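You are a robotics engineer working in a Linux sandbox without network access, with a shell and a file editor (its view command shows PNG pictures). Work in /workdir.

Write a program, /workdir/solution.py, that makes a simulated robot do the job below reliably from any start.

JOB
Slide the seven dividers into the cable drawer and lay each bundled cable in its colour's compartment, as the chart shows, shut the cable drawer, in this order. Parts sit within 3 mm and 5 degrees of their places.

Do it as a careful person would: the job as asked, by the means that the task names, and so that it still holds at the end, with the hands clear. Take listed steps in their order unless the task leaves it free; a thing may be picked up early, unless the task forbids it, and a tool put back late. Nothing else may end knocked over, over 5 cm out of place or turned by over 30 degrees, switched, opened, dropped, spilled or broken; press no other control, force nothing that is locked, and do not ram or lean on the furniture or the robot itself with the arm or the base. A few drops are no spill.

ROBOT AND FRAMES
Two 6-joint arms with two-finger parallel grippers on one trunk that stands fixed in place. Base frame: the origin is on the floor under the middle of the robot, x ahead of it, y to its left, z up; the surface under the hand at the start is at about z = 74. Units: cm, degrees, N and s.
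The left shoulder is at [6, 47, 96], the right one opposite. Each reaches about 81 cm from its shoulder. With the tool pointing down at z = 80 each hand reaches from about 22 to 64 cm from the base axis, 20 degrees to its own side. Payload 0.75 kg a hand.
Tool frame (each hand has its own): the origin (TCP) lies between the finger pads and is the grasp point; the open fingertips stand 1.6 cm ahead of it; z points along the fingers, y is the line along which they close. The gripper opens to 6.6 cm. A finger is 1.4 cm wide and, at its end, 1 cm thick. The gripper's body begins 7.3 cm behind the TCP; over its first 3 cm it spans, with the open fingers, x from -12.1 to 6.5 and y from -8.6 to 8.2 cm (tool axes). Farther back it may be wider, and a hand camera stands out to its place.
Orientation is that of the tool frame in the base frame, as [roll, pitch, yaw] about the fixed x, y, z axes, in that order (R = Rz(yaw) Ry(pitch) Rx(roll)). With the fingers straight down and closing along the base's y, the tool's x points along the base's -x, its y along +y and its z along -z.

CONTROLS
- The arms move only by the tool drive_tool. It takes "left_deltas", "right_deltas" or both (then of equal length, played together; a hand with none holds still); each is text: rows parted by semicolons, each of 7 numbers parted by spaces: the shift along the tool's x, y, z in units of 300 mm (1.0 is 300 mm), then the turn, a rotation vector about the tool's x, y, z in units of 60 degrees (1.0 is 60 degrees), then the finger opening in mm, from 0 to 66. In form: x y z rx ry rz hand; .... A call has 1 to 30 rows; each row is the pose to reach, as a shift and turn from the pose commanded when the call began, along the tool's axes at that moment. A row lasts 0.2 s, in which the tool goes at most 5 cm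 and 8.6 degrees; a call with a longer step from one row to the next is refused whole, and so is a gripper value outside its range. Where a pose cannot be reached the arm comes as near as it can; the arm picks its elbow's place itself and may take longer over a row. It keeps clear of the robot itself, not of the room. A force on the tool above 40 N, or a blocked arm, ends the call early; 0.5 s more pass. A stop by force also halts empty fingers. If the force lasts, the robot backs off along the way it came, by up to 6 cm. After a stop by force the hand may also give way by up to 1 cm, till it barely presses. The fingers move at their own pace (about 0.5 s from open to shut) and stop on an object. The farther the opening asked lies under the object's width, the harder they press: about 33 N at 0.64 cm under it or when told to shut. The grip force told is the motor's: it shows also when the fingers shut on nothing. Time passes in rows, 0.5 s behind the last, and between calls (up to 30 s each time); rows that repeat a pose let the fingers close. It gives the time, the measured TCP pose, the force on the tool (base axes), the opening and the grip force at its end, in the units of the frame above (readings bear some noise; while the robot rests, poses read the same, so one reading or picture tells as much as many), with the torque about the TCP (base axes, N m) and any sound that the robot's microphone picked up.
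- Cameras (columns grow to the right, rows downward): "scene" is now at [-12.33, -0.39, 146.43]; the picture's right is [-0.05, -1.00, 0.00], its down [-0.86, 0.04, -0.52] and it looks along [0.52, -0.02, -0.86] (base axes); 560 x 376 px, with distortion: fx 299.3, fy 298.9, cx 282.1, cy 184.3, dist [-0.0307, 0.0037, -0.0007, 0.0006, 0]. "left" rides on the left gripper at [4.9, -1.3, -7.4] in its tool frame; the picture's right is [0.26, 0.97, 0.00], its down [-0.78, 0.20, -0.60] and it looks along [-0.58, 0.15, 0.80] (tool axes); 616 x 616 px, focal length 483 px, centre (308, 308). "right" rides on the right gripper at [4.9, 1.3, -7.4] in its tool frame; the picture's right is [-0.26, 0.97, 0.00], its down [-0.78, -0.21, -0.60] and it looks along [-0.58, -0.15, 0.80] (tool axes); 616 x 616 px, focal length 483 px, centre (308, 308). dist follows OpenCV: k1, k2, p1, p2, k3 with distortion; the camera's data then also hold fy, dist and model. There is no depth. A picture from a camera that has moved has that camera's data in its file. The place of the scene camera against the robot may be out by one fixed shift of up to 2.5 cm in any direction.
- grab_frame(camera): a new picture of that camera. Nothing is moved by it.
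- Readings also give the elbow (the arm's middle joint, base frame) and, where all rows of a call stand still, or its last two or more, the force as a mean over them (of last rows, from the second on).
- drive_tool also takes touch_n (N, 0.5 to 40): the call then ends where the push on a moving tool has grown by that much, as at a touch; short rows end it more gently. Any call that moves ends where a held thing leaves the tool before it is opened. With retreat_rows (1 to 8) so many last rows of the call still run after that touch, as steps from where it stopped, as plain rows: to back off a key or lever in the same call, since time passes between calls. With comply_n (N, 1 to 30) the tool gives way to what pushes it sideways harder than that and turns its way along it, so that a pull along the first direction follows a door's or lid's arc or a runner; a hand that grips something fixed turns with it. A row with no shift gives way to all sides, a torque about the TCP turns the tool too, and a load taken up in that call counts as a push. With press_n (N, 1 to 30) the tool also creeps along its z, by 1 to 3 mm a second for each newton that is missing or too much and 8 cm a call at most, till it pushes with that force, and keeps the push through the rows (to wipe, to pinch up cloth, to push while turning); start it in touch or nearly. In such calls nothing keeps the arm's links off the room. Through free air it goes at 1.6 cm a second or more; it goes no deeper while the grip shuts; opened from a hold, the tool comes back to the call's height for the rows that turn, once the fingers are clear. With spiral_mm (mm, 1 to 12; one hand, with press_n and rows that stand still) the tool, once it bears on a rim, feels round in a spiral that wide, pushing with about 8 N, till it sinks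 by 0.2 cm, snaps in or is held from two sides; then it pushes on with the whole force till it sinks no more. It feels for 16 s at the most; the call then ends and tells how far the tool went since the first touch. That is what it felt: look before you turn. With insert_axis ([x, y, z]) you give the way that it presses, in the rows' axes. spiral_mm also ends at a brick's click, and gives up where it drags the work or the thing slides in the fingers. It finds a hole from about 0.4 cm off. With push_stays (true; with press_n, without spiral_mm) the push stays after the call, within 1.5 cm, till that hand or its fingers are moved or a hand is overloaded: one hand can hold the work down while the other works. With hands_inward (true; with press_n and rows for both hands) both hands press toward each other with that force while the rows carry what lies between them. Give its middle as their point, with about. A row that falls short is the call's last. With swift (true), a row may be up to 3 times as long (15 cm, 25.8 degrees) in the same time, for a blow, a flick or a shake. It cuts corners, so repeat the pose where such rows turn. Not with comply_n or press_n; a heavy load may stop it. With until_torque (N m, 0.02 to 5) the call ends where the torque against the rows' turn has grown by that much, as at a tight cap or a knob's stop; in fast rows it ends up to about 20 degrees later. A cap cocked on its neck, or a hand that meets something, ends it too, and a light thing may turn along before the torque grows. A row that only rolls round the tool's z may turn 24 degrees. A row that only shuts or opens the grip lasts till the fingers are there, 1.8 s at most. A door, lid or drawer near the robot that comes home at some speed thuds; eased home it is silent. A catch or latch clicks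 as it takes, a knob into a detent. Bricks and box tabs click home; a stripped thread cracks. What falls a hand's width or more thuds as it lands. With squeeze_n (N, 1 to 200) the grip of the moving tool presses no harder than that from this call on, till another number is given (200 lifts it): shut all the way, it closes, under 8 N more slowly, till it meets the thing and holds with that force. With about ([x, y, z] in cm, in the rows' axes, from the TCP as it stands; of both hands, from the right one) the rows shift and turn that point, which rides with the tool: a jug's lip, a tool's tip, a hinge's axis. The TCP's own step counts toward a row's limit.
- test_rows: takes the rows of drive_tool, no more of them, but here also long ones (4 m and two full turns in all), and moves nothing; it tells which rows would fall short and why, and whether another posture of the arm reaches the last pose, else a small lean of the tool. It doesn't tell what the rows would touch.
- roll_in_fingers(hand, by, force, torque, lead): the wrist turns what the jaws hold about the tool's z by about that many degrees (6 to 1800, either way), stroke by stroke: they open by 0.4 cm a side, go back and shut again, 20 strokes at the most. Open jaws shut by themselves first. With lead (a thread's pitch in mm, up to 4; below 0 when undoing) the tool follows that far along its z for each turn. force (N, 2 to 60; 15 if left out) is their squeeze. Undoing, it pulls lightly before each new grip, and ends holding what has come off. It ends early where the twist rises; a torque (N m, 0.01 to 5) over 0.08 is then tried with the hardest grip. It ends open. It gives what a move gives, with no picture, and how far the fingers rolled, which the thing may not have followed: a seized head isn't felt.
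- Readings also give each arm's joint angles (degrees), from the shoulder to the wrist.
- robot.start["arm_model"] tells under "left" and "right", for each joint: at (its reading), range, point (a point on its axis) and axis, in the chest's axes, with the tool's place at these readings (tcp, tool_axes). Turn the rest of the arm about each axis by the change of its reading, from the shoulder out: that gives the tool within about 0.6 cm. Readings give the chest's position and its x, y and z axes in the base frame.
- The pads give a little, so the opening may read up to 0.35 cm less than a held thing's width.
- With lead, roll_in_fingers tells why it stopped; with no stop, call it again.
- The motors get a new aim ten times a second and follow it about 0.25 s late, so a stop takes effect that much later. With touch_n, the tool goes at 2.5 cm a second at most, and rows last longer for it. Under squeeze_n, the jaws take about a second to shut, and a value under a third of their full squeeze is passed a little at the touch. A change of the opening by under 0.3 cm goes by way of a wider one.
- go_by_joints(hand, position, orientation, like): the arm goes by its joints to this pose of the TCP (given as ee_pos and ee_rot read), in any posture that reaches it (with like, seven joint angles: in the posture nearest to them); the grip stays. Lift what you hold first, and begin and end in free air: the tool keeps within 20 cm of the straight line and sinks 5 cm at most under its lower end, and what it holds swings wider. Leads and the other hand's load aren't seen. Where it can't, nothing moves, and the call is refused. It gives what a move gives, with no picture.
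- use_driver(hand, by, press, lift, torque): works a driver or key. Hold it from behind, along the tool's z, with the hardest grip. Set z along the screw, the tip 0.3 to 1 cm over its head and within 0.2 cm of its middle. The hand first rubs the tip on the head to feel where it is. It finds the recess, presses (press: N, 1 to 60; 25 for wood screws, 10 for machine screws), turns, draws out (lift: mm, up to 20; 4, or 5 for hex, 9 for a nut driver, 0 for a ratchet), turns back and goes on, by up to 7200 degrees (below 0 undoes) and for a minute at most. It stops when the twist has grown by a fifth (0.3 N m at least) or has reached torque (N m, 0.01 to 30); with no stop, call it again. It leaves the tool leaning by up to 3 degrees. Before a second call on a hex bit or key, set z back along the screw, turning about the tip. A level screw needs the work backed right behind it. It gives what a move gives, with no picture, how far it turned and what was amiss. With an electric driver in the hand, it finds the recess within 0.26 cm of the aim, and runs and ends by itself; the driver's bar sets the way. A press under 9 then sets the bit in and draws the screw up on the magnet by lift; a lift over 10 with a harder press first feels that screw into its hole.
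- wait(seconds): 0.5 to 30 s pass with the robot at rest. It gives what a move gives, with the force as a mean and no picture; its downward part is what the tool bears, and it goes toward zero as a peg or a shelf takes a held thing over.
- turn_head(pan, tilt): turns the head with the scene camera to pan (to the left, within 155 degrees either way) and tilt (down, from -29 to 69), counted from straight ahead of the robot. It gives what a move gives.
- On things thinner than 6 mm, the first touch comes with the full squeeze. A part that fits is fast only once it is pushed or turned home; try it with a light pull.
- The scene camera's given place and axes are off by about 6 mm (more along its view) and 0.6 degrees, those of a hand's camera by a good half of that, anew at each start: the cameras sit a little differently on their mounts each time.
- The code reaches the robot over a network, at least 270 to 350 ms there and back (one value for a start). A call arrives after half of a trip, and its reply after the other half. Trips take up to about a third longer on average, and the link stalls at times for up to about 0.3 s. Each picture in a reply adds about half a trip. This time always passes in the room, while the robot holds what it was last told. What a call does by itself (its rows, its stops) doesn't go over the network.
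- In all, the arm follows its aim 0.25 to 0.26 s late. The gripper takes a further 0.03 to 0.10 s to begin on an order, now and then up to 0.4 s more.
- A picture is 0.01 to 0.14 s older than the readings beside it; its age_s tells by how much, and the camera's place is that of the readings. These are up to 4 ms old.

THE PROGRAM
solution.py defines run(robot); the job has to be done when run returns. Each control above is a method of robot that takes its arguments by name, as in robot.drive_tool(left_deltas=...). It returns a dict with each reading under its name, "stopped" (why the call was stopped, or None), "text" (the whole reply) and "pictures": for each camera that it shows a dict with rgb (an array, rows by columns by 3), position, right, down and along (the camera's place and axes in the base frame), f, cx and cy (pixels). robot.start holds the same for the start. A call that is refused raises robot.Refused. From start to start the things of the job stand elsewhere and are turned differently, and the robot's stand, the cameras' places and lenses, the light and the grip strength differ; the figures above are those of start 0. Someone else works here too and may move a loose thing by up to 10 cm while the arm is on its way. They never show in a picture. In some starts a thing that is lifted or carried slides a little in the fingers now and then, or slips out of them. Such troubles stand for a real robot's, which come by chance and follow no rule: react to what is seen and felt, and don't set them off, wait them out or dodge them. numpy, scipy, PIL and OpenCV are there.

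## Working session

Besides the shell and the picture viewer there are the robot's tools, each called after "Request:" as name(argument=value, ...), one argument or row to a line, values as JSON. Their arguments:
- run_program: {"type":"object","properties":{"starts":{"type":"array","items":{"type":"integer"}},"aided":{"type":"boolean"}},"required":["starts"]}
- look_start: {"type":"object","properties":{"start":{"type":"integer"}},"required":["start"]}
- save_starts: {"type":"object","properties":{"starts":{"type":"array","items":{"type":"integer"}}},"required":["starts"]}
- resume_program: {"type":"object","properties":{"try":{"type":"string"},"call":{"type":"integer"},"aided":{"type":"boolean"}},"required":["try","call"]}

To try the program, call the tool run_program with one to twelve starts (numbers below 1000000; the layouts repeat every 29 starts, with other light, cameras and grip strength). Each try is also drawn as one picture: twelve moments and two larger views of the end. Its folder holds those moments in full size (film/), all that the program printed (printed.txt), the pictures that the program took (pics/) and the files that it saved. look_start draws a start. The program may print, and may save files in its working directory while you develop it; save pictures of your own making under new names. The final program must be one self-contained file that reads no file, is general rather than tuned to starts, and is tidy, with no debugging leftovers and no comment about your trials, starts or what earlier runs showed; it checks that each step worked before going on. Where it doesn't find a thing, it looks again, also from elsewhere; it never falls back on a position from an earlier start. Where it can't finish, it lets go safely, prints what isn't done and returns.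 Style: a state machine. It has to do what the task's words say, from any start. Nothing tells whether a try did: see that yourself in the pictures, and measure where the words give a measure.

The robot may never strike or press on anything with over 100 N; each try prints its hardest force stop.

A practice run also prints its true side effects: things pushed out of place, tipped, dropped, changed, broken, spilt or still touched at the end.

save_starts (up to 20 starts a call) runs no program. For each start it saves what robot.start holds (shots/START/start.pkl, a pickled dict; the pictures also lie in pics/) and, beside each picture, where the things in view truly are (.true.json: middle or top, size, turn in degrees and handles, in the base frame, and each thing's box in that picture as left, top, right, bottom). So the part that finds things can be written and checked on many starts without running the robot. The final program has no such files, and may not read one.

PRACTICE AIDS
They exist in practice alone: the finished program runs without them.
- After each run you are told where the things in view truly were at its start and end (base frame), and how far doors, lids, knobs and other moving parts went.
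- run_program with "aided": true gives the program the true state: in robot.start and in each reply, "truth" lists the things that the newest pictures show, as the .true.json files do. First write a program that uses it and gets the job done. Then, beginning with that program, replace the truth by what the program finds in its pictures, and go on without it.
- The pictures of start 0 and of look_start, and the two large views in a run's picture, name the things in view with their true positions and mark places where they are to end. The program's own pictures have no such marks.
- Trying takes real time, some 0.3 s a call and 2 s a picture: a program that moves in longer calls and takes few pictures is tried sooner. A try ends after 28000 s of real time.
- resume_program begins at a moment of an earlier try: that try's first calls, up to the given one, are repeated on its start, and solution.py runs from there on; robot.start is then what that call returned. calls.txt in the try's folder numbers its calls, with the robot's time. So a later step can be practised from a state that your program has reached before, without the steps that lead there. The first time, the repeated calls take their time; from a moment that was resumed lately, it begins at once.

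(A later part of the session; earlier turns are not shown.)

```bash
cd /workdir && cat src/b_kin.py src/c_shapes.py src/c_z_room.py src/d_vision.py src/e_drawer.py src/f_divider.py
```

```text
# ------------------------------------------------------------------ kinematics

UPPER_ARM, FOREARM, WRIST_TO_TCP, TCP_TO_TIP = 30.59, 30.0, 19.97, 1.6
ELBOW_OFFSET = 11.23
SHOULDERS = {'left': np.array([6.0, 47.0, 96.0]), 'right': np.array([6.0, -47.0, 96.0])}
JOINT_SIGNS = {'left': np.array([-1, 1, 1, -1, 1, -1]), 'right': np.ones(6)}
JOINT_LOW = np.array([-172, -100, 14, -172, -102, -172])
JOINT_HIGH = np.array([172, 68.5, 175, 172, 123, 172])


def elbow_and_wrist(side, q):
    waist = turn('z', q[0])
    elbow = SHOULDERS[side] + UPPER_ARM * waist @ turn('y', q[1] + ELBOW_OFFSET)[:, 2]
    return elbow, elbow + FOREARM * waist @ turn('y', q[1] + q[2])[:, 2]


def forward(side, q):
    """The fingertips' pose at these joint angles."""
    R = turn('z', q[0]) @ turn('y', q[1] + q[2]) @ turn('z', q[3]) @ turn('y', q[4]) @ turn('z', q[5])
    return pose(elbow_and_wrist(side, q)[1] + (WRIST_TO_TCP + TCP_TO_TIP) * R[:, 2], R)


def postures(side, T):
    """The joint angles that give this pose, one set for each way of bending the wrist; none if it is too far."""
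    w = T[:3, 3] - (WRIST_TO_TCP + TCP_TO_TIP) * T[:3, 2] - SHOULDERS[side]
    d = np.linalg.norm(w)
    if not 5 < d < UPPER_ARM + FOREARM:
        return []
    slope = np.degrees(np.arccos(w[2] / d))
    upper = slope - np.degrees(np.arccos((UPPER_ARM ** 2 + d * d - FOREARM ** 2) / (2 * UPPER_ARM * d)))
    fore = slope + np.degrees(np.arccos((FOREARM ** 2 + d * d - UPPER_ARM ** 2) / (2 * FOREARM * d)))
    M = (turn('z', heading(w)) @ turn('y', fore)).T @ T[:3, :3]
    arm = [heading(w), upper - ELBOW_OFFSET, fore - upper + ELBOW_OFFSET]
    roll, spin = heading(M[:, 2]), heading([-M[2, 0], M[2, 1]])
    bend = np.degrees(np.arccos(np.clip(M[2, 2], -1, 1)))
    return [np.array(arm + [roll, bend, spin]), np.array(arm + [wrap(roll + 180), -bend, wrap(spin + 180)])]


def in_range(q):
    return (q > JOINT_LOW).all() and (q < JOINT_HIGH).all()


def nearest_posture(side, T, like):
    return min(postures(side, T), key=lambda q: np.abs(q - like).sum(), default=None)


# ------------------------------------------------------------------ shapes of the things

COLOURS = ('white', 'grey', 'black', 'blue', 'green', 'yellow', 'pink', 'red')
TABLE_Z = 74.0

# The drawer's frame: origin in the middle of its floor, x towards its back.
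FLOOR_Z = 75.8
PITCH = 6.0
HALF_INSIDE, BLOCK_X, BLOCK_TOP, WALL_TOP, GROOVE = 7.53, 7.0, 3.6, 4.0, 0.46
PANEL_X, PANEL_Y, PANEL_FOOT, PANEL_TOP = -9.09, 24.96, -0.78, 5.42
SIDE_IN, SIDE_OUT, BACK_OUT = 23.81, 24.78, 8.27
CABINET_X, CABINET_Y, CABINET_OPENING, CABINET_TOP = 7.95, 26.75, 5.8, 7.35
LABEL_WIDTH, LABEL_HEIGHT, LABEL_X, LABEL_Z = 3.63, 1.83, 6.95, 2.235

# A divider's frame: origin in its middle, x along it, z up.
DIVIDER = np.array([14.9, 0.4, 4.0])
DIVIDER_BOX = np.array([-DIVIDER / 2, DIVIDER / 2])


def compartment_y(index):
    return (3.5 - index) * PITCH


def groove_y(index):
    return (3 - index) * PITCH


def box(x0, x1, y0, y1, z0, z1):
    return np.sort([[x0, y0, z0], [x1, y1, z1]], axis=0)


def divider_solids(grooves):
    return [box(-HALF_INSIDE, HALF_INSIDE, groove_y(k) - 0.25, groove_y(k) + 0.25, 0, DIVIDER[2]) for k in grooves]


def label_corners(index):
    corners = np.array([[0, 1, 1], [0, -1, 1], [0, -1, -1], [0, 1, -1]]) * [0, LABEL_WIDTH / 2, LABEL_HEIGHT / 2]
    return corners + [LABEL_X, compartment_y(index), LABEL_Z]


LABEL_RIMS = np.array([(c[k - 1], c[k]) for c in map(label_corners, range(len(COLOURS))) for k in range(4)])


def drawer_shape():
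    """The drawer's clearly visible edges and the solid boxes that may hide them."""
    edges, solids = list(LABEL_RIMS), []
    for index in range(len(COLOURS)):
        low, high = compartment_y(index) + np.array([-1, 1]) * (PITCH - GROOVE) / 2
        edges.append(([BLOCK_X, low, 0], [BLOCK_X, high, 0]))
        solids.append(box(BLOCK_X, HALF_INSIDE, low, high, 0, BLOCK_TOP))
    for s in (-1, 1):
        edges += [([-HALF_INSIDE, s * y, WALL_TOP], [BLOCK_X, s * y, WALL_TOP]) for y in (SIDE_IN, SIDE_OUT)]
        edges.append(([-BLOCK_X, s * SIDE_IN, 0], [BLOCK_X, s * SIDE_IN, 0]))
        edges.append(([PANEL_X, s * PANEL_Y, PANEL_TOP], [-HALF_INSIDE, s * PANEL_Y, PANEL_TOP]))
        solids.append(box(-HALF_INSIDE, BACK_OUT, s * SIDE_IN, s * SIDE_OUT, -0.5, WALL_TOP))
    for x, z in ((BACK_OUT, WALL_TOP), (-HALF_INSIDE, PANEL_TOP), (PANEL_X, PANEL_FOOT)):
        edges.append(([x, -SIDE_IN, z], [x, SIDE_IN, z]))
    solids.append(FRONT_PANEL)
    solids.append(box(-HALF_INSIDE, BACK_OUT, -SIDE_IN, SIDE_IN, -0.5, 0))
    solids.append(box(CABINET_X, CABINET_X + 18, -CABINET_Y, CABINET_Y, CABINET_OPENING, CABINET_TOP))
    return np.array(edges, float), solids


FRONT_PANEL = box(PANEL_X, -HALF_INSIDE, -PANEL_Y, PANEL_Y, PANEL_FOOT, PANEL_TOP)
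HANDLE = box(-13.1, PANEL_X, -6.5, 6.5, 3.0, 4.2)
CABINET = box(CABINET_X, CABINET_X + 20, -CABINET_Y, CABINET_Y, -2, CABINET_TOP)
CHART = box(CABINET_X + 1, CABINET_X + 20, -23, 23, 0, 42)


# The hand's frame: origin between the fingertips.  The finger on the +y side, at no opening:
FINGER = np.array([[0.52, 0, 0], [-0.52, 0, 0], [0.52, 0.25, 0], [-0.52, 0.25, 0], [1.7, 2.75, -6],
                   [1.9, 0.65, -6], [-2.7, 0.6, -6], [-2.7, 1.6, -6], [2.4, 2.9, -7.2], [2.4, 0.7, -7.2]])
FINGER_OUTLINE = np.array([[[0.515, 0, 0], [-0.515, 0, 0]], [[0.515, 0, 0], [0.909, 0.914, -2]],
                           [[-0.515, 0, 0], [-1.229, 0.198, -2]]])


def finger_points(points, side, gap):
    return (np.asarray(points, float) + [0, gap / 2, 0]) * [1, side, 1]


# ------------------------------------------------------------------ keeping clear

HAND_BODY = [box(-3.5, 3.5, -8.6, 8.6, -13, -8.9), box(3, 6.5, -3.5, 3.5, -13, -8.9),
             box(-12.1, -3, -3.5, 3.5, -16, -9.5), box(-3.5, 3.5, -3.5, 3.5, -24, -13)]
LINK_RADIUS = 4.0
TABLE = box(-100, 200, -200, 200, 0, TABLE_Z)
STAND = [box(-40, 17.9, -70, 70, 0, 83)] + [box(-2, 13, y - 7, y + 7, 0, z + 2) for _, y, z in SHOULDERS.values()]


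def box_points(solid, spacing):
    """Points along the edges of a box."""
    axes = [np.linspace(low, high, 2 + int((high - low) / spacing)) for low, high in solid.T]
    points = np.stack(np.meshgrid(*axes), -1).reshape(-1, 3)
    return points[((points == solid[0]) | (points == solid[1])).sum(1) >= 2]


def hand_points(gap):
    ridges = np.array([[FINGER[a], FINGER[b]] for a, b in ((0, 5), (1, 6), (2, 4), (3, 7))])
    finger = np.concatenate([ridges[:, 0] + part * (ridges[:, 1] - ridges[:, 0]) for part in np.arange(0, 1.5, 0.125)])
    return np.concatenate([finger_points(finger, side, gap) for side in (-1, 1)] + [BODY_POINTS])


def hand_solids(gap):
    return HAND_BODY + [box(-0.5 - 0.37 * back, 0.5 + 0.24 * back, side * gap / 2, side * (gap / 2 + 0.25 + 0.42 * back),
                            -back, 1.5 - back) for side in (-1, 1) for back in np.arange(1.5, 9.1, 1.5)]


BODY_POINTS = np.concatenate([box_points(solid, 2.5) for solid in HAND_BODY])


class Room:
    """What the arms keep clear of: named groups of boxes."""

    def __init__(self):
        self.groups = {}

    def put(self, name, T, boxes):
        self.groups[name] = [(inverse(T @ pose(solid.mean(0))), (solid[1] - solid[0]) / 2) for solid in boxes]

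    def remove(self, name):
        self.groups.pop(name, None)

    def clearance(self, points, ignore=()):
        """The least distance from the points (last but one axis) to anything; negative inside it."""
        least = np.full(points.shape[:-2], 20.0)
        low, high = points.reshape(-1, 3).min(0), points.reshape(-1, 3).max(0)
        for frame, half in (solid for name, group in self.groups.items() if name not in ignore for solid in group):
            if (np.abs(apply(frame, (low + high) / 2)) - half - np.abs(frame[:3, :3]) @ (high - low) / 2).max() < 8:
                beyond = np.abs(apply(frame, points)) - half
                distance = np.sqrt(np.square(np.maximum(beyond, 0)).sum(-1)) + np.minimum(beyond.max(-1), 0)
                least = np.minimum(least, distance.min(-1))
        return least


# ------------------------------------------------------------------ pictures and model fitting

class Picture:
    """A picture without distortion.  `camera` is its pose; `free` is False where fingers hide the view."""

    def __init__(self, data):
        rgb = np.ascontiguousarray(data['rgb'])
        self.f, self.centre = float(data['f']), np.float32([data['cx'], data['cy']]) - 0.5
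        if 'dist' in data:
            K = np.array([[self.f, 0, self.centre[0]], [0, data['fy'], self.centre[1]], [0, 0, 1]])
            square = np.array([[self.f, 0, self.centre[0]], [0, self.f, self.centre[1]], [0, 0, 1]])
            rgb = cv2.undistort(rgb, K, np.array(data['dist'], float), None, square)
        self.rgb = cv2.GaussianBlur(rgb.astype(np.float32), (0, 0), 0.6)
        axes = np.array([data['right'], data['down'], data['along']]).T
        self.camera = pose(data['position'], Rotation.from_matrix(axes).as_matrix())
        self.free = np.ones(rgb.shape[:2], bool)

    def pixels(self, points):
        """Where points given in the camera's frame fall."""
        return self.centre + self.f * points[..., :2] / np.maximum(points[..., 2:], 0.1)

    def project(self, points):
        return self.pixels(apply(inverse(self.camera), points))

    def shows(self, pixels, margin=4):
        (rows, columns), u, v = self.free.shape, pixels[..., 0], pixels[..., 1]
        inside = (u > margin) & (u < columns - 1 - margin) & (v > margin) & (v < rows - 1 - margin)
        return inside & self.free[(v * inside).astype(int), (u * inside).astype(int)]

    def on_level(self, pixels, z):
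        """The points at height z that these pixels look at."""
        rays = np.concatenate([(pixels - self.centre) / self.f, np.ones_like(pixels[..., :1])], -1)
        rays = rays @ self.camera[:3, :3].T
        return self.camera[:3, 3] + rays * (z - self.camera[2, 3]) / np.minimum(rays[..., 2:], -0.02)

    def outline_of(self, points, margin=0):
        """The pixels that a convex thing covers, given points on its edges."""
        covered, seen = np.zeros(self.free.shape, np.uint8), apply(inverse(self.camera), points)
        if (seen[:, 2] > 1).any():
            cv2.fillConvexPoly(covered, cv2.convexHull(self.pixels(seen[seen[:, 2] > 1]).round().astype(np.int32)), 1)
        return cv2.dilate(covered, np.ones((2 * margin + 1,) * 2, np.uint8)) > 0

    def mask(self, T, solids, margin=5):
        for solid in solids:
            self.free &= ~self.outline_of(apply(T, box_points(solid, 1.0)), margin)

    def mask_fingers(self, mount, gap, sides=(-1, 1)):
        hand = self.camera @ inverse(mount)
        self.free = ~np.any([self.outline_of(apply(hand, finger_points(FINGER, side, gap)), 5) for side in sides], axis=0)


def sample(image, pixels):
    pixels = np.asarray(pixels, np.float32)
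    grid = pixels.reshape(len(pixels), -1, 2)
    values = cv2.remap(image, grid, None, cv2.INTER_LINEAR, borderMode=cv2.BORDER_REPLICATE)
    return values.reshape(pixels.shape[:-1] + image.shape[2:])


def edge_points(edges, spacing):
    """Points spread along the edges, the edges' directions there, and which edge each is on."""
    lengths = np.linalg.norm(edges[:, 1] - edges[:, 0], axis=1)
    counts = np.maximum(3, lengths / spacing).astype(int)
    which = np.repeat(np.arange(len(edges)), counts)
    part = np.concatenate([np.arange(1, n + 1) / (n + 1) for n in counts])[:, None]
    start, span = edges[which, 0], edges[which, 1] - edges[which, 0]
    return start + part * span, span / lengths[which, None], which


def unhidden(eye, points, solids):
    if not len(solids):
        return np.ones(len(points), bool)
    solids, rays = np.array(solids), (points - eye)[:, None] + 1e-9
    a, b = (solids[:, 0] + 0.02 - eye) / rays, (solids[:, 1] - 0.02 - eye) / rays
    enter, leave = np.minimum(a, b).max(2), np.maximum(a, b).min(2)
    return ~((enter < leave) & (enter < 1) & (leave > 0)).any(1)


def edge_strength(picture, pixels, along, radius):
    """Colour contrast across each point's edge, at offsets of up to `radius` pixels."""
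    normals = along[:, ::-1] * [1, -1]
    offsets = np.arange(-radius - 1, radius + 1.01, 0.25)
    line = pixels[:, None] + offsets[:, None] * normals[:, None]
    values = sum(sample(picture.rgb, line + k * along[:, None]) for k in (-3, -1.5, 0, 1.5, 3)) / 5
    values /= values.mean(1, keepdims=True) + 15
    return np.linalg.norm(values[:, 4:] - values[:, :-4], axis=2), offsets[2:-2], normals


def find_edges(picture, pixels, along, radius):
    """The strongest edge near each point: its pixel, the normal, and whether there is one."""
    strength, offsets, normals = edge_strength(picture, pixels, along, radius)
    peaks = np.zeros_like(strength)
    inner = strength[:, 2:-2]
    peaks[:, 2:-2] = inner * (inner >= strength[:, 1:-3]) * (inner >= strength[:, 3:-1])
    best = np.clip((peaks / (1 + (offsets / radius) ** 2)).argmax(1), 2, len(offsets) - 3)
    before, at, after = (strength[np.arange(len(best)), best + k] for k in (-2, 0, 2))
    shift = offsets[best] + np.clip(0.25 * (before - after) / (before - 2 * at + after - 1e-6), -0.3, 0.3)
    return pixels + shift[:, None] * normals, normals, peaks[np.arange(len(best)), best] > 0.035


def adjust(picture, T, points, pixels, normals, prior, weight, noise):
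    """Move T (thing to camera) so that the points fall on the pixels, as measured along the normals."""
    for _ in range(5):
        seen = apply(T, points)
        errors = ((picture.pixels(seen) - pixels) * normals).sum(1)
        slope = np.c_[normals, -(normals * seen[:, :2]).sum(1) / seen[:, 2]] * picture.f / seen[:, 2:] @ T[:3, :3]
        J = np.c_[slope, np.radians(np.cross(points, slope))]
        trust = J.T / (noise ** 2 + errors ** 2)
        information = trust @ J + weight
        T = T @ from_vector(-np.linalg.solve(information, trust @ errors + weight @ to_vector(inverse(prior) @ T)))
    return T, errors, information


class Fit:
    """A thing's pose in the camera's frame, refined until its edges lie on those of the picture."""

    def __init__(self, picture, T, edges, solids, spread, radii, prior=None, spacing=0.4):
        prior = T if prior is None else prior
        weight = np.diag(1 / np.square(spread)) if np.ndim(spread) == 1 else np.linalg.inv(spread)
        points, directions, which = edge_points(edges, spacing)
        self.T, self.count, self.share, self.covariance = T, 0, 0.0, np.linalg.inv(weight)
        for radius in radii:
            pixels = picture.pixels(apply(self.T, points))
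            use = picture.shows(pixels) & (apply(self.T, points)[:, 2] > 2)
            use[use] = unhidden(inverse(self.T)[:3, 3], points[use], solids)
            if use.sum() < 8:
                return
            along = picture.pixels(apply(self.T, points[use] + 0.01 * directions[use])) - pixels[use]
            along /= np.linalg.norm(along, axis=1, keepdims=True) + 1e-12
            found, normals, ok = find_edges(picture, pixels[use], along, radius)
            self.T, errors, information = adjust(picture, self.T, points[use][ok], found[ok], normals[ok],
                                                 prior, weight, max(0.5, radius / 4))
            self.count = int((np.abs(errors) < 0.8).sum())
            self.share, self.covariance = self.count / use.sum(), np.linalg.inv(information)
            self.detail = (points[use][ok], found[ok], normals[ok], which[use][ok], errors)


def fit_mount(pictures, mount, gap):
    """The camera's pose on the hand, corrected by where the open fingers stand dark in all the pictures."""
    shadow = copy.copy(pictures[0])
    shadow.rgb = np.minimum(np.max([p.rgb.max(2) for p in pictures], axis=0), 130)[..., None].repeat(3, 2)
    shadow.free = np.ones_like(shadow.free)
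    edges = np.concatenate([finger_points(FINGER_OUTLINE, side, gap) for side in (-1, 1)])
    fit = Fit(shadow, inverse(mount), edges, [], [0.5, 0.5, 0.3, 0.3, 0.3, 0.3], (45, 20, 8, 3, 2), spacing=0.08)
    return inverse(fit.T) if fit.share > 0.5 else None


# ------------------------------------------------------------------ seeing the drawer

LABEL_COLOURS = np.array([[1, 1, 1], [.65, .66, .7], [.17, .17, .18], [.45, .68, .98], [.4, .75, .5],
                          [.95, .85, .35], [.95, .62, .78], [.78, .15, .15]])


def find_labels(picture):
    """The white-rimmed labels that show whole: (corners, colour's name)."""
    pale = (picture.rgb[..., 2] > 0.55 * picture.rgb[..., 0] + 2) & (picture.rgb.max(2) > 60)
    outlines, _ = cv2.findContours(pale.astype(np.uint8), cv2.RETR_LIST, cv2.CHAIN_APPROX_NONE)
    labels = []
    for outline in outlines:
        area = -cv2.contourArea(outline, True)
        if not 200 < area < 14000:
            continue
        hull = cv2.convexHull(outline)
        quad = cv2.approxPolyDP(hull, 0.035 * cv2.arcLength(hull, True), True)
        if len(quad) != 4 or abs(cv2.contourArea(quad) / area - 1) > 0.15:
            continue
        quad = quad[:, 0].astype(float)
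        middle = quad.mean(0)
        if quad.min() < 2 or quad.max() > len(picture.rgb) - 3:
            continue
        inside = np.median(sample(picture.rgb, middle + 0.4 * (quad - middle)), axis=0)
        rim = np.median(sample(picture.rgb, middle + 0.9 * ((quad + np.roll(quad, 1, 0)) / 2 - middle)), axis=0)
        misfit = np.linalg.norm(LABEL_COLOURS - inside / (rim + 1), axis=1)
        if misfit.min() < 0.3:
            labels.append((quad, COLOURS[misfit.argmin()]))
    return labels


def pose_from_labels(picture, guess, order):
    """The drawer's pose in the camera's frame from its labels' corners, starting from a rough guess."""
    matches = []
    for quad, colour in find_labels(picture):
        corners = label_corners(order.index(colour))
        expected = picture.pixels(apply(guess, corners))
        quad = min((np.roll(q, k, 0) for q in (quad, quad[::-1]) for k in range(4)),
                   key=lambda q: np.abs(q - q.mean(0) - expected + expected.mean(0)).sum())
        size = np.linalg.norm(np.ptp(expected, axis=0))
        if np.abs(quad - quad.mean(0) - expected + expected.mean(0)).max() < 0.2 * size:
            matches.append((corners, quad, (quad - expected).mean(0), size))
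    groups = [[m for m in matches if np.linalg.norm(m[2] - seed[2]) < 0.6 * seed[3]] for seed in matches]
    group = max(groups, key=len, default=[])
    if not group:
        return None
    points, pixels = (np.repeat(np.concatenate([m[k] for m in group]), 2, axis=0) for k in (0, 1))
    normals, T = np.tile(np.eye(2), (len(points) // 2, 1)), guess
    for noise in (40, 6, 2):
        T = adjust(picture, T, points, pixels, normals, guess, np.diag([0.01] * 3 + [0.1] * 3), noise)[0]
    return T


def fit_drawer(picture, guess, order, filled=()):
    """Fit of the drawer in a hand's picture, or None; `filled` lists the grooves that hold a divider."""
    edges, solids = drawer_shape()
    solids += divider_solids(filled)
    spread = [5, 5, 5, 4, 4, 4]
    start = pose_from_labels(picture, guess, order)
    if start is None:
        return None
    labels = Fit(picture, start, LABEL_RIMS, solids, spread, (6, 3, 2), guess)
    row = pose([LABEL_X, 0, LABEL_Z])
    tilts = [labels.T @ row @ pose(rotation=turn('y', tilt)) @ inverse(row) for tilt in (0, -2, 2, -4, 4)]
    fit = max((Fit(picture, T, edges, solids, spread, (5, 3, 2), guess) for T in tilts), key=lambda f: f.count)
    return fit if labels.share > 0.55 and labels.count >= 30 and fit.share > 0.45 else None


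def track_drawer(picture, drawer, filled, slide=0.4):
    """The drawer's pose, if the picture shows it close to this one or slid by up to so much; else None."""
    edges, solids = drawer_shape()
    eye = apply(inverse(drawer), picture.camera[:3, 3])
    for y in map(groove_y, filled):
        far_side = y + np.sign(y - eye[1]) * (DIVIDER[1] / 2 - 0.02)
        edges = np.concatenate([edges, [[[x, far_side, DIVIDER[2] - 0.03] for x in (-BLOCK_X, BLOCK_X)]]])
    guess = inverse(picture.camera) @ drawer
    poses = guess @ pose_grid(span(slide, 0.1), span(0.3, 0.1), span(0.2, 0.2), [0], [0], [0])
    seed = poses[outline_scores(picture, poses, edges).argmax()]
    fit = Fit(picture, seed, edges, solids + divider_solids(filled), [slide, 0.1, 0.1, 0.15, 0.15, 0.15], (6, 3, 2), guess)
    log('  track', to_vector(inverse(guess) @ fit.T), fit.count, round(fit.share, 2))  #dbg
    off = apply(inverse(guess) @ fit.T, eye * [0, 1, 0]) - eye * [0, 1, 0]
    return picture.camera @ fit.T if fit.count > 50 and fit.share > 0.62 and (np.abs(off) < [slide + 0.2, 0.6, 0.6]).all() else None


# ------------------------------------------------------------------ seeing dividers

BEVEL = 0.06


def divider_edges(eye):
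    """The edges of a divider that show from this place in its frame: its outline, then the creases."""
    facing = np.where(np.abs(eye) > DIVIDER / 2, np.sign(eye), 0)
    half = DIVIDER / 2 - [BEVEL, 0, BEVEL]
    outline, creases = [], []
    for along, a, b in ((0, 1, 2), (2, 0, 1), (1, 0, 2)):
        for sign_a in (-1, 1):
            for sign_b in (-1, 1):
                ends = np.zeros((2, 3))
                ends[:, along], ends[:, a], ends[:, b] = (-half[along], half[along]), sign_a * half[a], sign_b * half[b]
                faces = int(facing[a] == sign_a) + int(facing[b] == sign_b)
                if faces:
                    (outline if faces == 1 else creases).append(ends)
    return np.array(outline), np.array(creases).reshape(-1, 2, 3)


def outline_scores(picture, poses, edges, spacing=0.5, reach=2.0):
    """For each pose (thing to camera), the mean contrast across those parts of the edges that show."""
    points, directions, _ = edge_points(edges, spacing)
    points, ahead = points.astype(np.float32), (points + 0.05 * directions).astype(np.float32)
    shades = np.log(picture.rgb + 15)
    scores = []
    for batch in np.array_split(poses.astype(np.float32), 1 + len(poses) // 1500):
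        rotations, origins = batch[:, :3, :3].transpose(0, 2, 1), batch[:, None, :3, 3]
        pixels = picture.pixels(points @ rotations + origins)
        along = picture.pixels(ahead @ rotations + origins) - pixels
        across = along[..., ::-1] * np.float32([reach, -reach]) / (np.hypot(along[..., :1], along[..., 1:]) + 1e-9)
        contrast = np.abs(sample(shades, pixels + across) - sample(shades, pixels - across)) @ np.ones(3, np.float32)
        shown = picture.shows(pixels)
        scores.append((np.minimum(2 * contrast, 1) * shown).sum(1) / np.maximum(shown.sum(1), 0.3 * len(points)))
    return np.concatenate(scores)


def pose_grid(*ranges):
    """All small motions whose shifts and turns are drawn from these six lists."""
    v = np.stack(np.meshgrid(*ranges, indexing='ij'), -1).reshape(-1, 6).astype(float)
    grid = np.tile(np.eye(4), (len(v), 1, 1))
    grid[:, :3, :3], grid[:, :3, 3] = Rotation.from_rotvec(v[:, 3:], degrees=True).as_matrix(), v[:, :3]
    return grid


def span(limit, step):
    return np.arange(-round(limit / step), round(limit / step) + 1) * step


def fit_divider(picture, guess, grid, spread, about=np.eye(4), solids=()):
    """A divider's pose in the world, and the fit, searched on a grid of motions of the frame `about` on it."""
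    T = inverse(picture.camera) @ guess @ about
    outline, creases = (apply(inverse(about), edges) for edges in divider_edges(apply(inverse(guess), picture.camera[:3, 3])))
    edges, poses = np.concatenate([outline, creases]), T @ grid
    seeds = poses[np.argsort(-outline_scores(picture, poses, edges, reach=4))[:8]]
    fits = [Fit(picture, seed, outline, solids, spread, (6, 3, 2), T, spacing=0.08) for seed in seeds]
    scores = outline_scores(picture, np.array([fit.T for fit in fits]), edges, spacing=0.08, reach=2.5)
    fit = fits[np.argmax(scores * [fit.share for fit in fits])]
    return picture.camera @ fit.T @ inverse(about), fit
```

```bash
cd /workdir && cat src/f_z_colour.py src/f_zz_scene.py src/f_zzz_stray.py src/i_cables.py; cat dev/spy.py
```

```text
# ------------------------------------------------------------------ seeing things by their colour

# Log brightness, red over green and blue over green, each against the table top.
TONES = {'table': [(0, 0, 0), (-0.6, 0, 0)], 'lining': [(-0.7, 0.49, -0.49)], 'wood': [(-0.4, 0.15, -0.23)],
         'case': [(-1.7, 0.55, -0.25), (-1.4, 0.3, -0.05), (-1.6, 1.0, -0.3)],
         'neutral': [(0, -0.05, 0.11), (-0.6, -0.06, 0.14), (-1.3, -0.02, 0.08)],
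         'blue': [(-0.4, -0.33, 0.36)], 'green': [(-0.45, -0.4, -0.19)], 'yellow': [(-0.3, 0.07, -0.6)],
         'pink': [(-0.2, 0.32, 0.24)], 'red': [(-0.5, 0.6, 0.02), (-1.0, 1.0, 0.02)]}
NEUTRALS = {'white': 0.12, 'grey': -0.28, 'black': -1.1}
USUAL_TABLE = np.array([5.1, 0.05, -0.16])
CABLE = np.array([10.2, 3.0, 2.3])
CABLE_OUTLINE = [box(-5.0, 5.0, -0.8, 0.8, -0.3, 0.3)] + [box(s * 1.5, s * 4.2, -1.3, 1.3, -0.5, 0.5) for s in (-1, 1)]


def tones_of(rgb):
    shades = np.log(rgb + 6)
    return np.stack([shades.mean(-1), shades[..., 0] - shades[..., 1], shades[..., 2] - shades[..., 1]], -1)


def kinds_of(tones):
    """For each of these tones, given against the table's, the index of the nearest kind of surface."""
    return np.argmin([np.square((tones[..., None, :] - known) * [0.15, 1, 1]).sum(-1).min(-1) for known in TONES.values()], axis=0)


class Plan:
    """A picture laid out on the xy plane of a frame, with the kind of surface that shows in each cell."""

    def __init__(self, picture, frame, half_x, half_y, step, hiding=()):
        self.frame, self.step, self.eye = frame, step, apply(inverse(frame), picture.camera[:3, 3])
        self.cells = np.stack(np.meshgrid(span(half_x, step), span(half_y, step), [0.0]), -1)[:, :, 0]
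        pixels = picture.project(apply(frame, self.cells))
        self.known = picture.shows(pixels)
        for T, solids in hiding:
            self.known &= ~self.shadow(T, solids)
        self.rgb = sample(picture.rgb, pixels)
        tones, table = tones_of(self.rgb), USUAL_TABLE
        for tolerance in (0.12, 0.06):
            bare = self.known & (np.abs(tones - table) < [1, tolerance, tolerance]).all(-1)
            table = np.median(tones[bare], axis=0) if bare.sum() > 0.2 * self.known.sum() > 0 else table
        self.table_tone, self.tones, self.kinds = table, tones - table, kinds_of(tones - table)

    def mask(self, kind):
        return self.known & (self.kinds == list(TONES).index(kind))

    def shadow(self, T, solids, reach=None):
        """The cells that these boxes cover as seen from the camera; with a reach, only so many round the origin."""
        shape = self.known.shape if reach is None else (2 * reach + 1,) * 2
        covered = np.zeros(shape, np.uint8)
        for solid in solids:
            rays = apply(inverse(self.frame) @ T, box_points(solid, 1000)) - self.eye
            points = self.eye + rays * self.eye[2] / np.maximum(-rays[:, 2:], 0.05 * self.eye[2])
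            corners = (points[:, :2] / self.step + (np.array(shape[::-1]) - 1) / 2) * 16
            cv2.fillConvexPoly(covered, cv2.convexHull(corners.round().astype(np.int32)), 1, shift=4)
        return covered > 0

    def keep_to_table(self):
        """Leave out all that lies off the table.  Returns the table's outline in the world."""
        _, parts, sizes, _ = cv2.connectedComponentsWithStats(self.mask('table').astype(np.uint8), connectivity=4)
        hull = cv2.convexHull(cv2.findNonZero((parts == 1 + sizes[1:, -1].argmax()).astype(np.uint8)))
        self.known &= cv2.fillConvexPoly(np.zeros(parts.shape, np.uint8), hull, 1) > 0
        return apply(self.frame, self.cells[hull[:, 0, 1], hull[:, 0, 0]])[:, :2].astype(np.float32)

    def match(self, kind, solids, angles):
        """The pose on the plane at which these boxes best cover the cells of this kind, and its score."""
        mask, known = self.mask(kind).astype(np.float32), self.known.astype(np.float32)
        reach = int((np.abs(solids).max() * 1.4 + 3) / self.step)
        best = (None, -np.inf)
        for angle in angles:
            T = pose(rotation=turn('z', angle))
            inside = self.shadow(self.frame @ T, solids, reach)
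            distance = cv2.distanceTransform((~inside).astype(np.uint8), cv2.DIST_L2, 3) * self.step
            scores = correlate(mask - 0.3 * known, inside) / 0.7 - correlate(mask, np.abs(distance - 1) < 0.6)
            if scores.max() > best[1]:
                best = (self.frame @ shifted(T, self.cells.reshape(-1, 3)[scores.argmax()]), scores.max())
        return best


def correlate(image, kernel):
    return cv2.filter2D(image, -1, (kernel / kernel.sum()).astype(np.float32), borderType=cv2.BORDER_CONSTANT)


def flat(length, width):
    return [box(-length / 2, length / 2, -width / 2, width / 2, 0, 0)]


def cable_kind(colour):
    return 'neutral' if colour in NEUTRALS else colour


def fit_cable(picture, guess, colour, reach=2.5, swing=24, hiding=()):
    """The pose of a cable that lies near the guess, in the same plane, and how well it shows."""
    plan = Plan(picture, guess, CABLE[0] / 2 + reach + 1, CABLE[1] / 2 + reach + 3, 0.1, hiding)
    rough = plan.match(cable_kind(colour), CABLE_OUTLINE, span(swing, 6))[0]
    return plan.match(cable_kind(colour), CABLE_OUTLINE, heading((inverse(guess) @ rough)[:3, 0]) + span(4, 1))


def find_cables(plan, colours):
    """The poses of those of these cables that show in a plan, by colour."""
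    found, neutrals = {}, []
    for colour in colours:
        T, score = plan.match(cable_kind(colour), flat(9.6, 2.1), range(0, 180, 6))
        log('  cable', colour, T[:2, 3], round(heading(T[:3, 0])), round(score, 2))  #dbg
        if score < 0.3:
            continue
        inside, near, around = (plan.shadow(T, flat(9 + rim, 1.4 + rim)) for rim in (0, 3, 6))
        plan.kinds[near] = -1
        if colour in NEUTRALS:
            light = [plan.tones[around & plan.mask(kind), 0] - TONES[kind][0][0] for kind in ('table', 'lining')]
            neutrals.append((T, np.median(plan.tones[inside, 0]) - np.median(np.concatenate(light + [[0]]))))
        else:
            found[colour] = T
    names = [colour for colour in colours if colour in NEUTRALS]
    misfits = np.abs(np.subtract.outer([shade for _, shade in neutrals], [NEUTRALS[name] for name in names]))
    log('  neutrals', [round(float(shade), 2) for _, shade in neutrals])  #dbg
    found.update({names[k]: neutrals[i][0] for i, k in zip(*linear_sum_assignment(misfits ** 2)) if misfits[i, k] < 0.5})
    return found


# ------------------------------------------------------------------ the view from the head

RACK_PITCH, RACK_Z = 3.1, 76.6
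RACK_BLOCK = box(-3.6, 3.6, -11.1, 11.1, TABLE_Z - RACK_Z, 75.8 - RACK_Z)


def locate_drawer(picture):
    """The open drawer's pose and the camera's pose that agrees with the drawer's known height; or None."""
    plan = Plan(picture, pose([55, 0, FLOOR_Z + WALL_TOP]), 25, 65, 0.4)
    rough, score = plan.match('lining', flat(13.5, 48), [0])
    if score < 0.2:
        return None
    edges = [([x, -PANEL_Y, z], [x, PANEL_Y, z]) for x, z in ((PANEL_X, PANEL_FOOT), (-HALF_INSIDE, PANEL_TOP))]
    edges += [([x, -SIDE_IN, z], [x, SIDE_IN, z]) for x, z in ((BACK_OUT, WALL_TOP), (BLOCK_X, 0))]
    for s in (-1, 1):
        edges.append(([-HALF_INSIDE, s * SIDE_OUT, WALL_TOP], [BLOCK_X, s * SIDE_OUT, WALL_TOP]))
        edges.append(([PANEL_X, s * PANEL_Y, PANEL_FOOT], [PANEL_X, s * PANEL_Y, PANEL_TOP]))
    edges = np.concatenate([edges, LABEL_RIMS])
    guess = inverse(picture.camera) @ shifted(rough, [0.5, 0, -WALL_TOP])
    poses = guess @ pose_grid(span(3, 0.3), span(1.5, 0.3), [0], [0], [0], span(3, 1))
    seed = poses[outline_scores(picture, poses, edges, reach=1.2).argmax()]
    fit = Fit(picture, seed, edges, [], [3, 3, 2, 0.4, 0.05, 1], (3, 2, 1.5, 1.5), guess, spacing=0.2)
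    drawer = level(picture.camera @ fit.T, FLOOR_Z)
    log('  drawer', score, (picture.camera @ fit.T)[:3, 3], fit.count, fit.share)  #dbg
    return (drawer, drawer @ inverse(fit.T)) if fit.share > 0.5 else None


def read_chart(picture, drawer):
    """The compartments' colours from left to right, as the chart on the cabinet draws them; or None."""
    plan = Plan(picture, drawer @ pose([CABINET_X + 8, 0, 21], turn('y', -70) @ turn('z', -90)), 26, 14, 0.2)
    paper = np.percentile(plan.rgb.reshape(-1, 3), 85, axis=0)
    drawn = (plan.rgb[..., 0] / paper[0] > 1.12 * plan.rgb[..., 1] / paper[1]) & plan.known
    boxes = cv2.connectedComponentsWithStats(drawn.astype(np.uint8))[2][1:]
    if not len(boxes):
        return None
    left, top, width, height, _ = boxes[boxes[:, -1].argmax()]
    bands = [[(left + width * (0.5 + 0.1185 * (k - 3.5)), top + height / 2 + rise) for rise in (-2, 0, 2)] for k in range(8)]
    misfits = np.linalg.norm(sample(plan.rgb, bands).mean(1)[:, None] / paper - LABEL_COLOURS, axis=2)
    cells, colours = linear_sum_assignment(misfits)
    log('  chart', width, height, misfits[cells, colours])  #dbg
    return tuple(COLOURS[k] for k in colours) if misfits[cells, colours].mean() < 0.25 else None


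def in_slot(slot):
    """A divider's pose in the rack's frame."""
    return pose([0, (3 - slot) * RACK_PITCH, 0])


def rack_solids(slots):
    return [RACK_BLOCK] + [DIVIDER_BOX + in_slot(slot)[:3, 3] for slot in slots]


def fit_rack(picture, guess, slots, swing, hiding):
    """The rack's pose, with dividers in these slots, from its outline near the guess; and how well it fits."""
    for reach, step, angles in ((26, 0.4, span(swing, 4)), (19, 0.2, span(3, 1))):
        guess, score = Plan(picture, guess, reach, reach, step, hiding).match('wood', rack_solids(slots), angles)
    return guess, score


def locate_rack(picture, slots, hiding):
    """The pose of the rack, which has dividers in these slots; or None."""
    plan = Plan(picture, pose([45, 0, RACK_Z]), 25, 70, 0.6, hiding)
    plan.keep_to_table()
    rough = plan.match('wood', rack_solids(slots), span(60, 10))[0]
    rack, score = fit_rack(picture, rough, slots, 16, hiding)
    log('  rack', rack[:2, 3], heading(rack[:3, 0]), score)  #dbg
    return rack if score > 0.45 else None


# ------------------------------------------------------------------ things that lie any way round

DIVIDER_FACE = np.array([[x, 0, z] for x in span(7, 1) for z in span(1.6, 0.8)])


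def evidence(picture, near, kind, explained):
    """For each pixel, how much it speaks for a stray thing of this kind, beside the known ones (pose, solids)."""
    kinds = kinds_of(tones_of(picture.rgb) - Plan(picture, pose(near), 25, 40, 0.5).table_tone)
    worth = np.float32([1 if name == kind else -1 if name in ('table', 'lining') else -0.4 for name in TONES])[kinds]
    for T, solids in explained:
        for solid in solids:
            covered = picture.outline_of(apply(T, box_points(solid, 2.0)), int(0.012 * picture.f))
            worth[covered] = np.minimum(worth[covered], 0)
    worth[~picture.free] = 0
    worth[[0, -1]] = worth[:, [0, -1]] = 0
    return cv2.GaussianBlur(worth, (0, 0), 0.004 * picture.f)


def search_pose(rate, low, high, seed=0):
    """The best rated pose, and its rating, within these limits of x, y, z, yaw, pitch and roll."""
    random = np.random.default_rng(seed)
    tried = random.uniform(low, high, (30000, 6))
    for spread in (1, 1, 0.8, 0.6, 0.5, 0.4, 0.3, 0.2, 0.15, 0.1, 0.07, 0):
        poses = np.tile(np.eye(4, dtype=np.float32), (len(tried), 1, 1))
        poses[:, :3, :3], poses[:, :3, 3] = Rotation.from_euler('ZYX', tried[:, 3:], degrees=True).as_matrix(), tried[:, :3]
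        ratings = rate(poses)
        best = np.argsort(-ratings)[:int(20 + 200 * spread)]
        parents = tried[random.choice(best, 4000)]
        tried = np.r_[tried[best], parents + spread * random.normal(0, [1, 1, 0.8, 7, 5, 14], parents.shape)]
        tried[:, :3] = np.clip(tried[:, :3], low[:3], high[:3])
    return poses[best[0]].astype(float), ratings[best[0]]


def find_stray_divider(pictures, near, reach, explained):
    """The pose of a divider that explains the most of the wood that is not explained yet, and its score."""
    views = [(picture, evidence(picture, near, 'wood', explained)) for picture in pictures]

    def rate(poses):
        points = np.float32(DIVIDER_FACE) @ poses[:, :3, :3].transpose(0, 2, 1) + poses[:, None, :3, 3]
        rating = -0.3 * np.maximum(0, TABLE_Z + 0.1 - points[..., 2].min(1))
        for picture, worth in views:
            rays = poses[:, :3, 3] - picture.camera[:3, 3]
            facing = np.abs((rays * poses[:, :3, 1]).sum(1)) / np.linalg.norm(rays, axis=1)
            rating += (facing + 0.1) * sample(worth, picture.project(points)).mean(1) / len(views)
        return rating

    highest = TABLE_Z + (7 if len(views) > 1 else 1.5)
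    return search_pose(rate, np.r_[near[:2] - reach, TABLE_Z + 0.2, 0, -20, 0], np.r_[near[:2] + reach, highest, 180, 20, 180])


# ------------------------------------------------------------------ handling cables

CABLE_Z = TABLE_Z + CABLE[2] / 2
CABLE_BOX = np.array([-CABLE / 2, CABLE / 2])
CABLE_STAND_OFF = pose([0, 0, -5])
CABLE_WAIST, LETTING_GO = 2.0, 0.7
DRAWER_DROPS, TABLE_DROPS = np.arange(0.4, 3.1, 0.2), (0.2, 0.8)


def cable_grips(arm, leans):
    """Poses of the hand on a cable's waist, the handiest first.  The fingertips reach below its widest part."""
    angles = sorted(itertools.product(leans, (0, 6, 12, 16)), key=lambda pair: abs(pair[0] - leans[0]) + 2.5 * pair[1])
    return [pose([0, 0, -0.5 + lean / 300], attitude(0, lean, -arm.sign * roll)) for lean, roll in angles]


def picking(arm, cable, grip, name, margin):
    """How the arm can pick up a cable with this grip: (posture, the cable's pose as faced, opening); or None."""
    for opening in (4.8, 3.7):
        for faced in (cable, cable @ END_FOR_END):
            hand = faced @ grip
            goals = [hand @ CABLE_STAND_OFF, hand, shifted(hand @ pose([0, 0, -2]), [0, 0, 2.5])]
            q = arm.posture_for(goals, margin, gap=opening, load=NOTHING, ignore=(name, 'table'))
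            if q is not None:
                return q, faced, opening
    return None


def laying(arm, place, held, drops, width=CABLE_WAIST):
    """How the arm can lay a held cable in this place: (posture, the cable's pose when let go); or None."""
    askew = (place @ inverse(held))[:3, 2] @ place[:3, 1]
    for drop, nearer in sorted(itertools.product(drops, (0, 0.8, 1.4)), key=lambda pair: pair[0] + 0.7 * pair[1]):
        let_go = place @ pose([-nearer, 2 * askew, drop])
        goals = [shifted(let_go, [0, 0, rise]) @ inverse(held) for rise in (5.5 - drop, 0)]
        q = arm.posture_for(goals, 0.0, gap=width + LETTING_GO, load=apply(held, box_points(CABLE_BOX, 2.5)))
        if q is not None:
            return q, let_go
    return None


def in_compartment(index):
    """A cable's pose in the drawer's frame."""
    return pose([0, compartment_y(index), CABLE[2] / 2])


def sight_cable(arm, guess, colour, hiding):
    """The pose of a cable that lies near the guess, as the hand's camera shows it; or None."""
    cable, score = fit_cable(arm.look(), guess, colour, hiding=hiding)
    log('  sight', colour, arm.robot.n, to_vector(inverse(guess) @ cable)[[0, 1, 5]], round(float(score), 2), 'true', true_cable(arm, cable, colour))  #dbg
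    return cable if score > 0.35 else None


def take_cable(arm, cable, grip):
    """Close on a cable that the hand stands off from, and lift it."""
    arm.move(cable @ grip @ pose([0, 0, -4]), cable @ grip @ pose([0, 0, -1.5]), step=0.8)
    arm.move(cable @ grip, step=0.5, touching=True)
    log('   hand', to_vector(inverse(cable @ grip) @ arm.pose))  #dbg
    arm.grip(SHUT)
    log('   gap', arm.gap)  #dbg
    if not 1.2 < arm.gap < 3.6:
        raise Setback('the fingers missed the cable')
    arm.hold(pose(to_vector(inverse(arm.pose) @ cable @ grip)[:3] * [1, 0, 1]) @ inverse(grip), CABLE_BOX)
    arm.move(shifted(cable @ grip @ pose([0, 0, -2]), [0, 0, 2.5]), step=1.0)


def set_down(arm, let_go):
    """Lower the held cable to this pose, let go of it and rise."""
    goal = let_go @ inverse(arm.held)
    for height in (3.0, 1.2, 0.5):
        arm.move(shifted(goal, [0, 0, height]), step=0.6, touching=True)
    arm.move(goal, step=0.3, touching=True)
    log('   lowered', to_vector(inverse(let_go) @ arm.pose @ arm.held), arm.gap)  #dbg
    arm.let_go(arm.gap + LETTING_GO)
    log('   opened', arm.gap, arm.opening)  #dbg
    arm.rise(5.5)


# ------------------------------------------------------------------ sliding the drawer

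TRAVEL = 17.0


def sliding(arms, drawer, start, end):
    """How shut fingers can slide the drawer between two depths: (arm, posture, first pose, last pose, retreat); or None.

    They push on the front beside the handle, and pull on the inside of the front."""
    pushing = end > start
    retreat = drawer[:3, :3] @ ([-1.5, 0, 1.0] if pushing else [1.0, 0, 3.5])
    for y, lean in itertools.product((9, 15, 21), (55, 62) if pushing else (28, 35)):
        x = PANEL_X - 0.35 if pushing else -HALF_INSIDE + lean / 14
        for arm in arms:
            first, last = (drawer @ pose([x + depth, arm.sign * y, 3.8], attitude(0, lean)) for depth in (start, end))
            goals = [shifted(first, retreat + [0, 0, 1]), shifted(first, retreat * [1, 1, 0]), last, shifted(last, retreat)]
            q = arm.posture_for(goals, -0.3, gap=SHUT, ignore=('drawer',))
            if q is not None and arm.postures(shifted(last, -retreat)):
                return arm, q, goals[1], last, retreat
    return None


import pickle, time
np.set_printoptions(precision=2,suppress=True,linewidth=190)
OUT=open('log.txt','w'); LOG=[]
def log(*a): print(*a,file=OUT,flush=True)
class Spy:
    def __init__(s,r): s.r=r; s.start=r.start; s.Refused=r.Refused; s.truth=r.start.get('truth'); s.D0=(things(s.truth or [],'cable drawer') or [{'centre':None}])[0]['centre']; s.n=0; s.t=0; s.grabs=0
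    def __getattr__(s,k):
        def f(**kw):
            o=getattr(s.r,k)(**kw); s.n+=1; s.t=o.get('time',s.t)
            if k=='grab_frame': s.truth=o.get('truth'); s.pic=o['pictures'][kw['camera']]; s.pic['index']=s.grabs; s.pic['truth']=s.truth; s.grabs+=1
            elif o.get('stopped') or 'reach' in o['text'] or 'ound' in o['text']: log('   !!',s.n,k,o['text'][o['text'].find('head pan'):][25:400].replace('\n',' '))
            return o
        return f
def things(t,name): return [x for x in (t if isinstance(t,list) else t['things']) if x['name']==name]
def eul(T): return Rotation.from_matrix(T[:3,:3]).as_euler('xyz',degrees=True)
def true_divider(arm,k):
    r=arm.robot
    if not r.truth or r.D0 is None: return None
    p=np.array([r.D0[0]+1.8,r.D0[1]+groove_y(k),FLOOR_Z+2]); c=things(r.truth,'divider')
    if not c: return None
    t=min(c,key=lambda x:np.linalg.norm(x['centre']-p)); return np.r_[t['centre']-p,t['yaw']%180-90,t['foot_top_z'][1]-t['foot_top_z'][0]-4]
DUMP=open('dump.pkl','wb')
class Ref:
    pass
def slim(x):
    if isinstance(x,list) and x and isinstance(x[0],Picture): return ('PICS',[slim(p) for p in x])
    if isinstance(x,Picture): return ('PIC',dict({k:v for k,v in x.__dict__.items() if k not in('rgb','free')},free=np.packbits(x.free),shape=x.free.shape))
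    if isinstance(x,np.ndarray) and x.ndim==3 and len(x)>200: return ('GRID',next((k for k,v in globals().items() if v is x),None))
    return x
def dump(tag,*a,**k): pickle.dump((tag,[slim(x) for x in a],{n:slim(x) for n,x in k.items()}),DUMP); DUMP.flush()
def dumped(name):
    f=globals()[name]
    def g(*a,**k): dump(name,*a,**k); return f(*a,**k)
    globals()[name]=g
for n_ in ('fit_divider','fit_drawer','fit_cable','fit_rack','track_drawer','find_stray_divider'):
    if n_ in globals(): dumped(n_)
_init=Picture.__init__
def _init2(s,d): _init(s,d); s.index=d.get('index'); s.truth=d.get('truth')
Picture.__init__=_init2
def true_offset(arm,G):
    c=things(arm.robot.truth or [],'divider')
    if not c: return None
    t=min(c,key=lambda x:np.linalg.norm(x['centre']-G[:3,3])); return np.r_[apply(inverse(G),t['centre']),wrap(t['yaw']+90-heading(G[:3,0]),180)]

JOB=[]
def to_true(): 
    j=JOB[0]; d=j.robot.D0; return pose([d[0]+1.8,d[1],FLOOR_Z])@inverse(j.open_drawer)
def true_cable(arm,G,colour):
    c=things(arm.robot.truth or [],'bundled cable')
    if not c or arm.robot.D0 is None: return None
    G=to_true()@G; t=min(c,key=lambda x:np.linalg.norm(x['centre']-G[:3,3])); return np.r_[apply(inverse(G),t['centre']),wrap(t['yaw']-heading(G[:3,0]),180),t['foot_top_z'][1]-t['foot_top_z'][0]]
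def true_laid(arm,colour): return true_cable(arm,JOB[0].compartment(colour),colour)
_to=true_offset
def true_offset(arm,G): return None if arm.robot.D0 is None else _to(arm,to_true()@G)
def true_stray(arm,G):
    c=things(arm.robot.truth or [],'divider')
    if not c or arm.robot.D0 is None: return None
    G=to_true()@G; t=min(c,key=lambda x:np.linalg.norm(x['centre']-G[:3,3])); return np.array(t['centre']),t['centre']-G[:3,3],t['yaw'],t['tilt'],t['foot_top_z']
def save_state(job):
    st={k:(job.arms.index(v) if isinstance(v,Arm) else v) for k,v in job.__dict__.items() if k not in('robot','room','arms','uncalibrated')}
    pickle.dump((st,[{k:v for k,v in a.__dict__.items() if k not in('robot','room')} for a in job.arms],job.room.groups,job.robot.D0),open(f'state{job.robot.n}.pkl','wb'))
def load_state(job,blob):
    st,arms,job.room.groups,job.robot.D0=pickle.loads(blob); job.__dict__.update(st); job.uncalibrated=[]; job.arm=None if job.arm is None else job.arms[job.arm]
    for a,d in zip(job.arms,arms): a.__dict__.update(d)
def dev_setup(job): pass
def dev_run(job):
    import traceback
    JOB.append(job); dev_setup(job)
    try: job.run()
    except Exception: log(traceback.format_exc()); print(traceback.format_exc()[-400:])
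```

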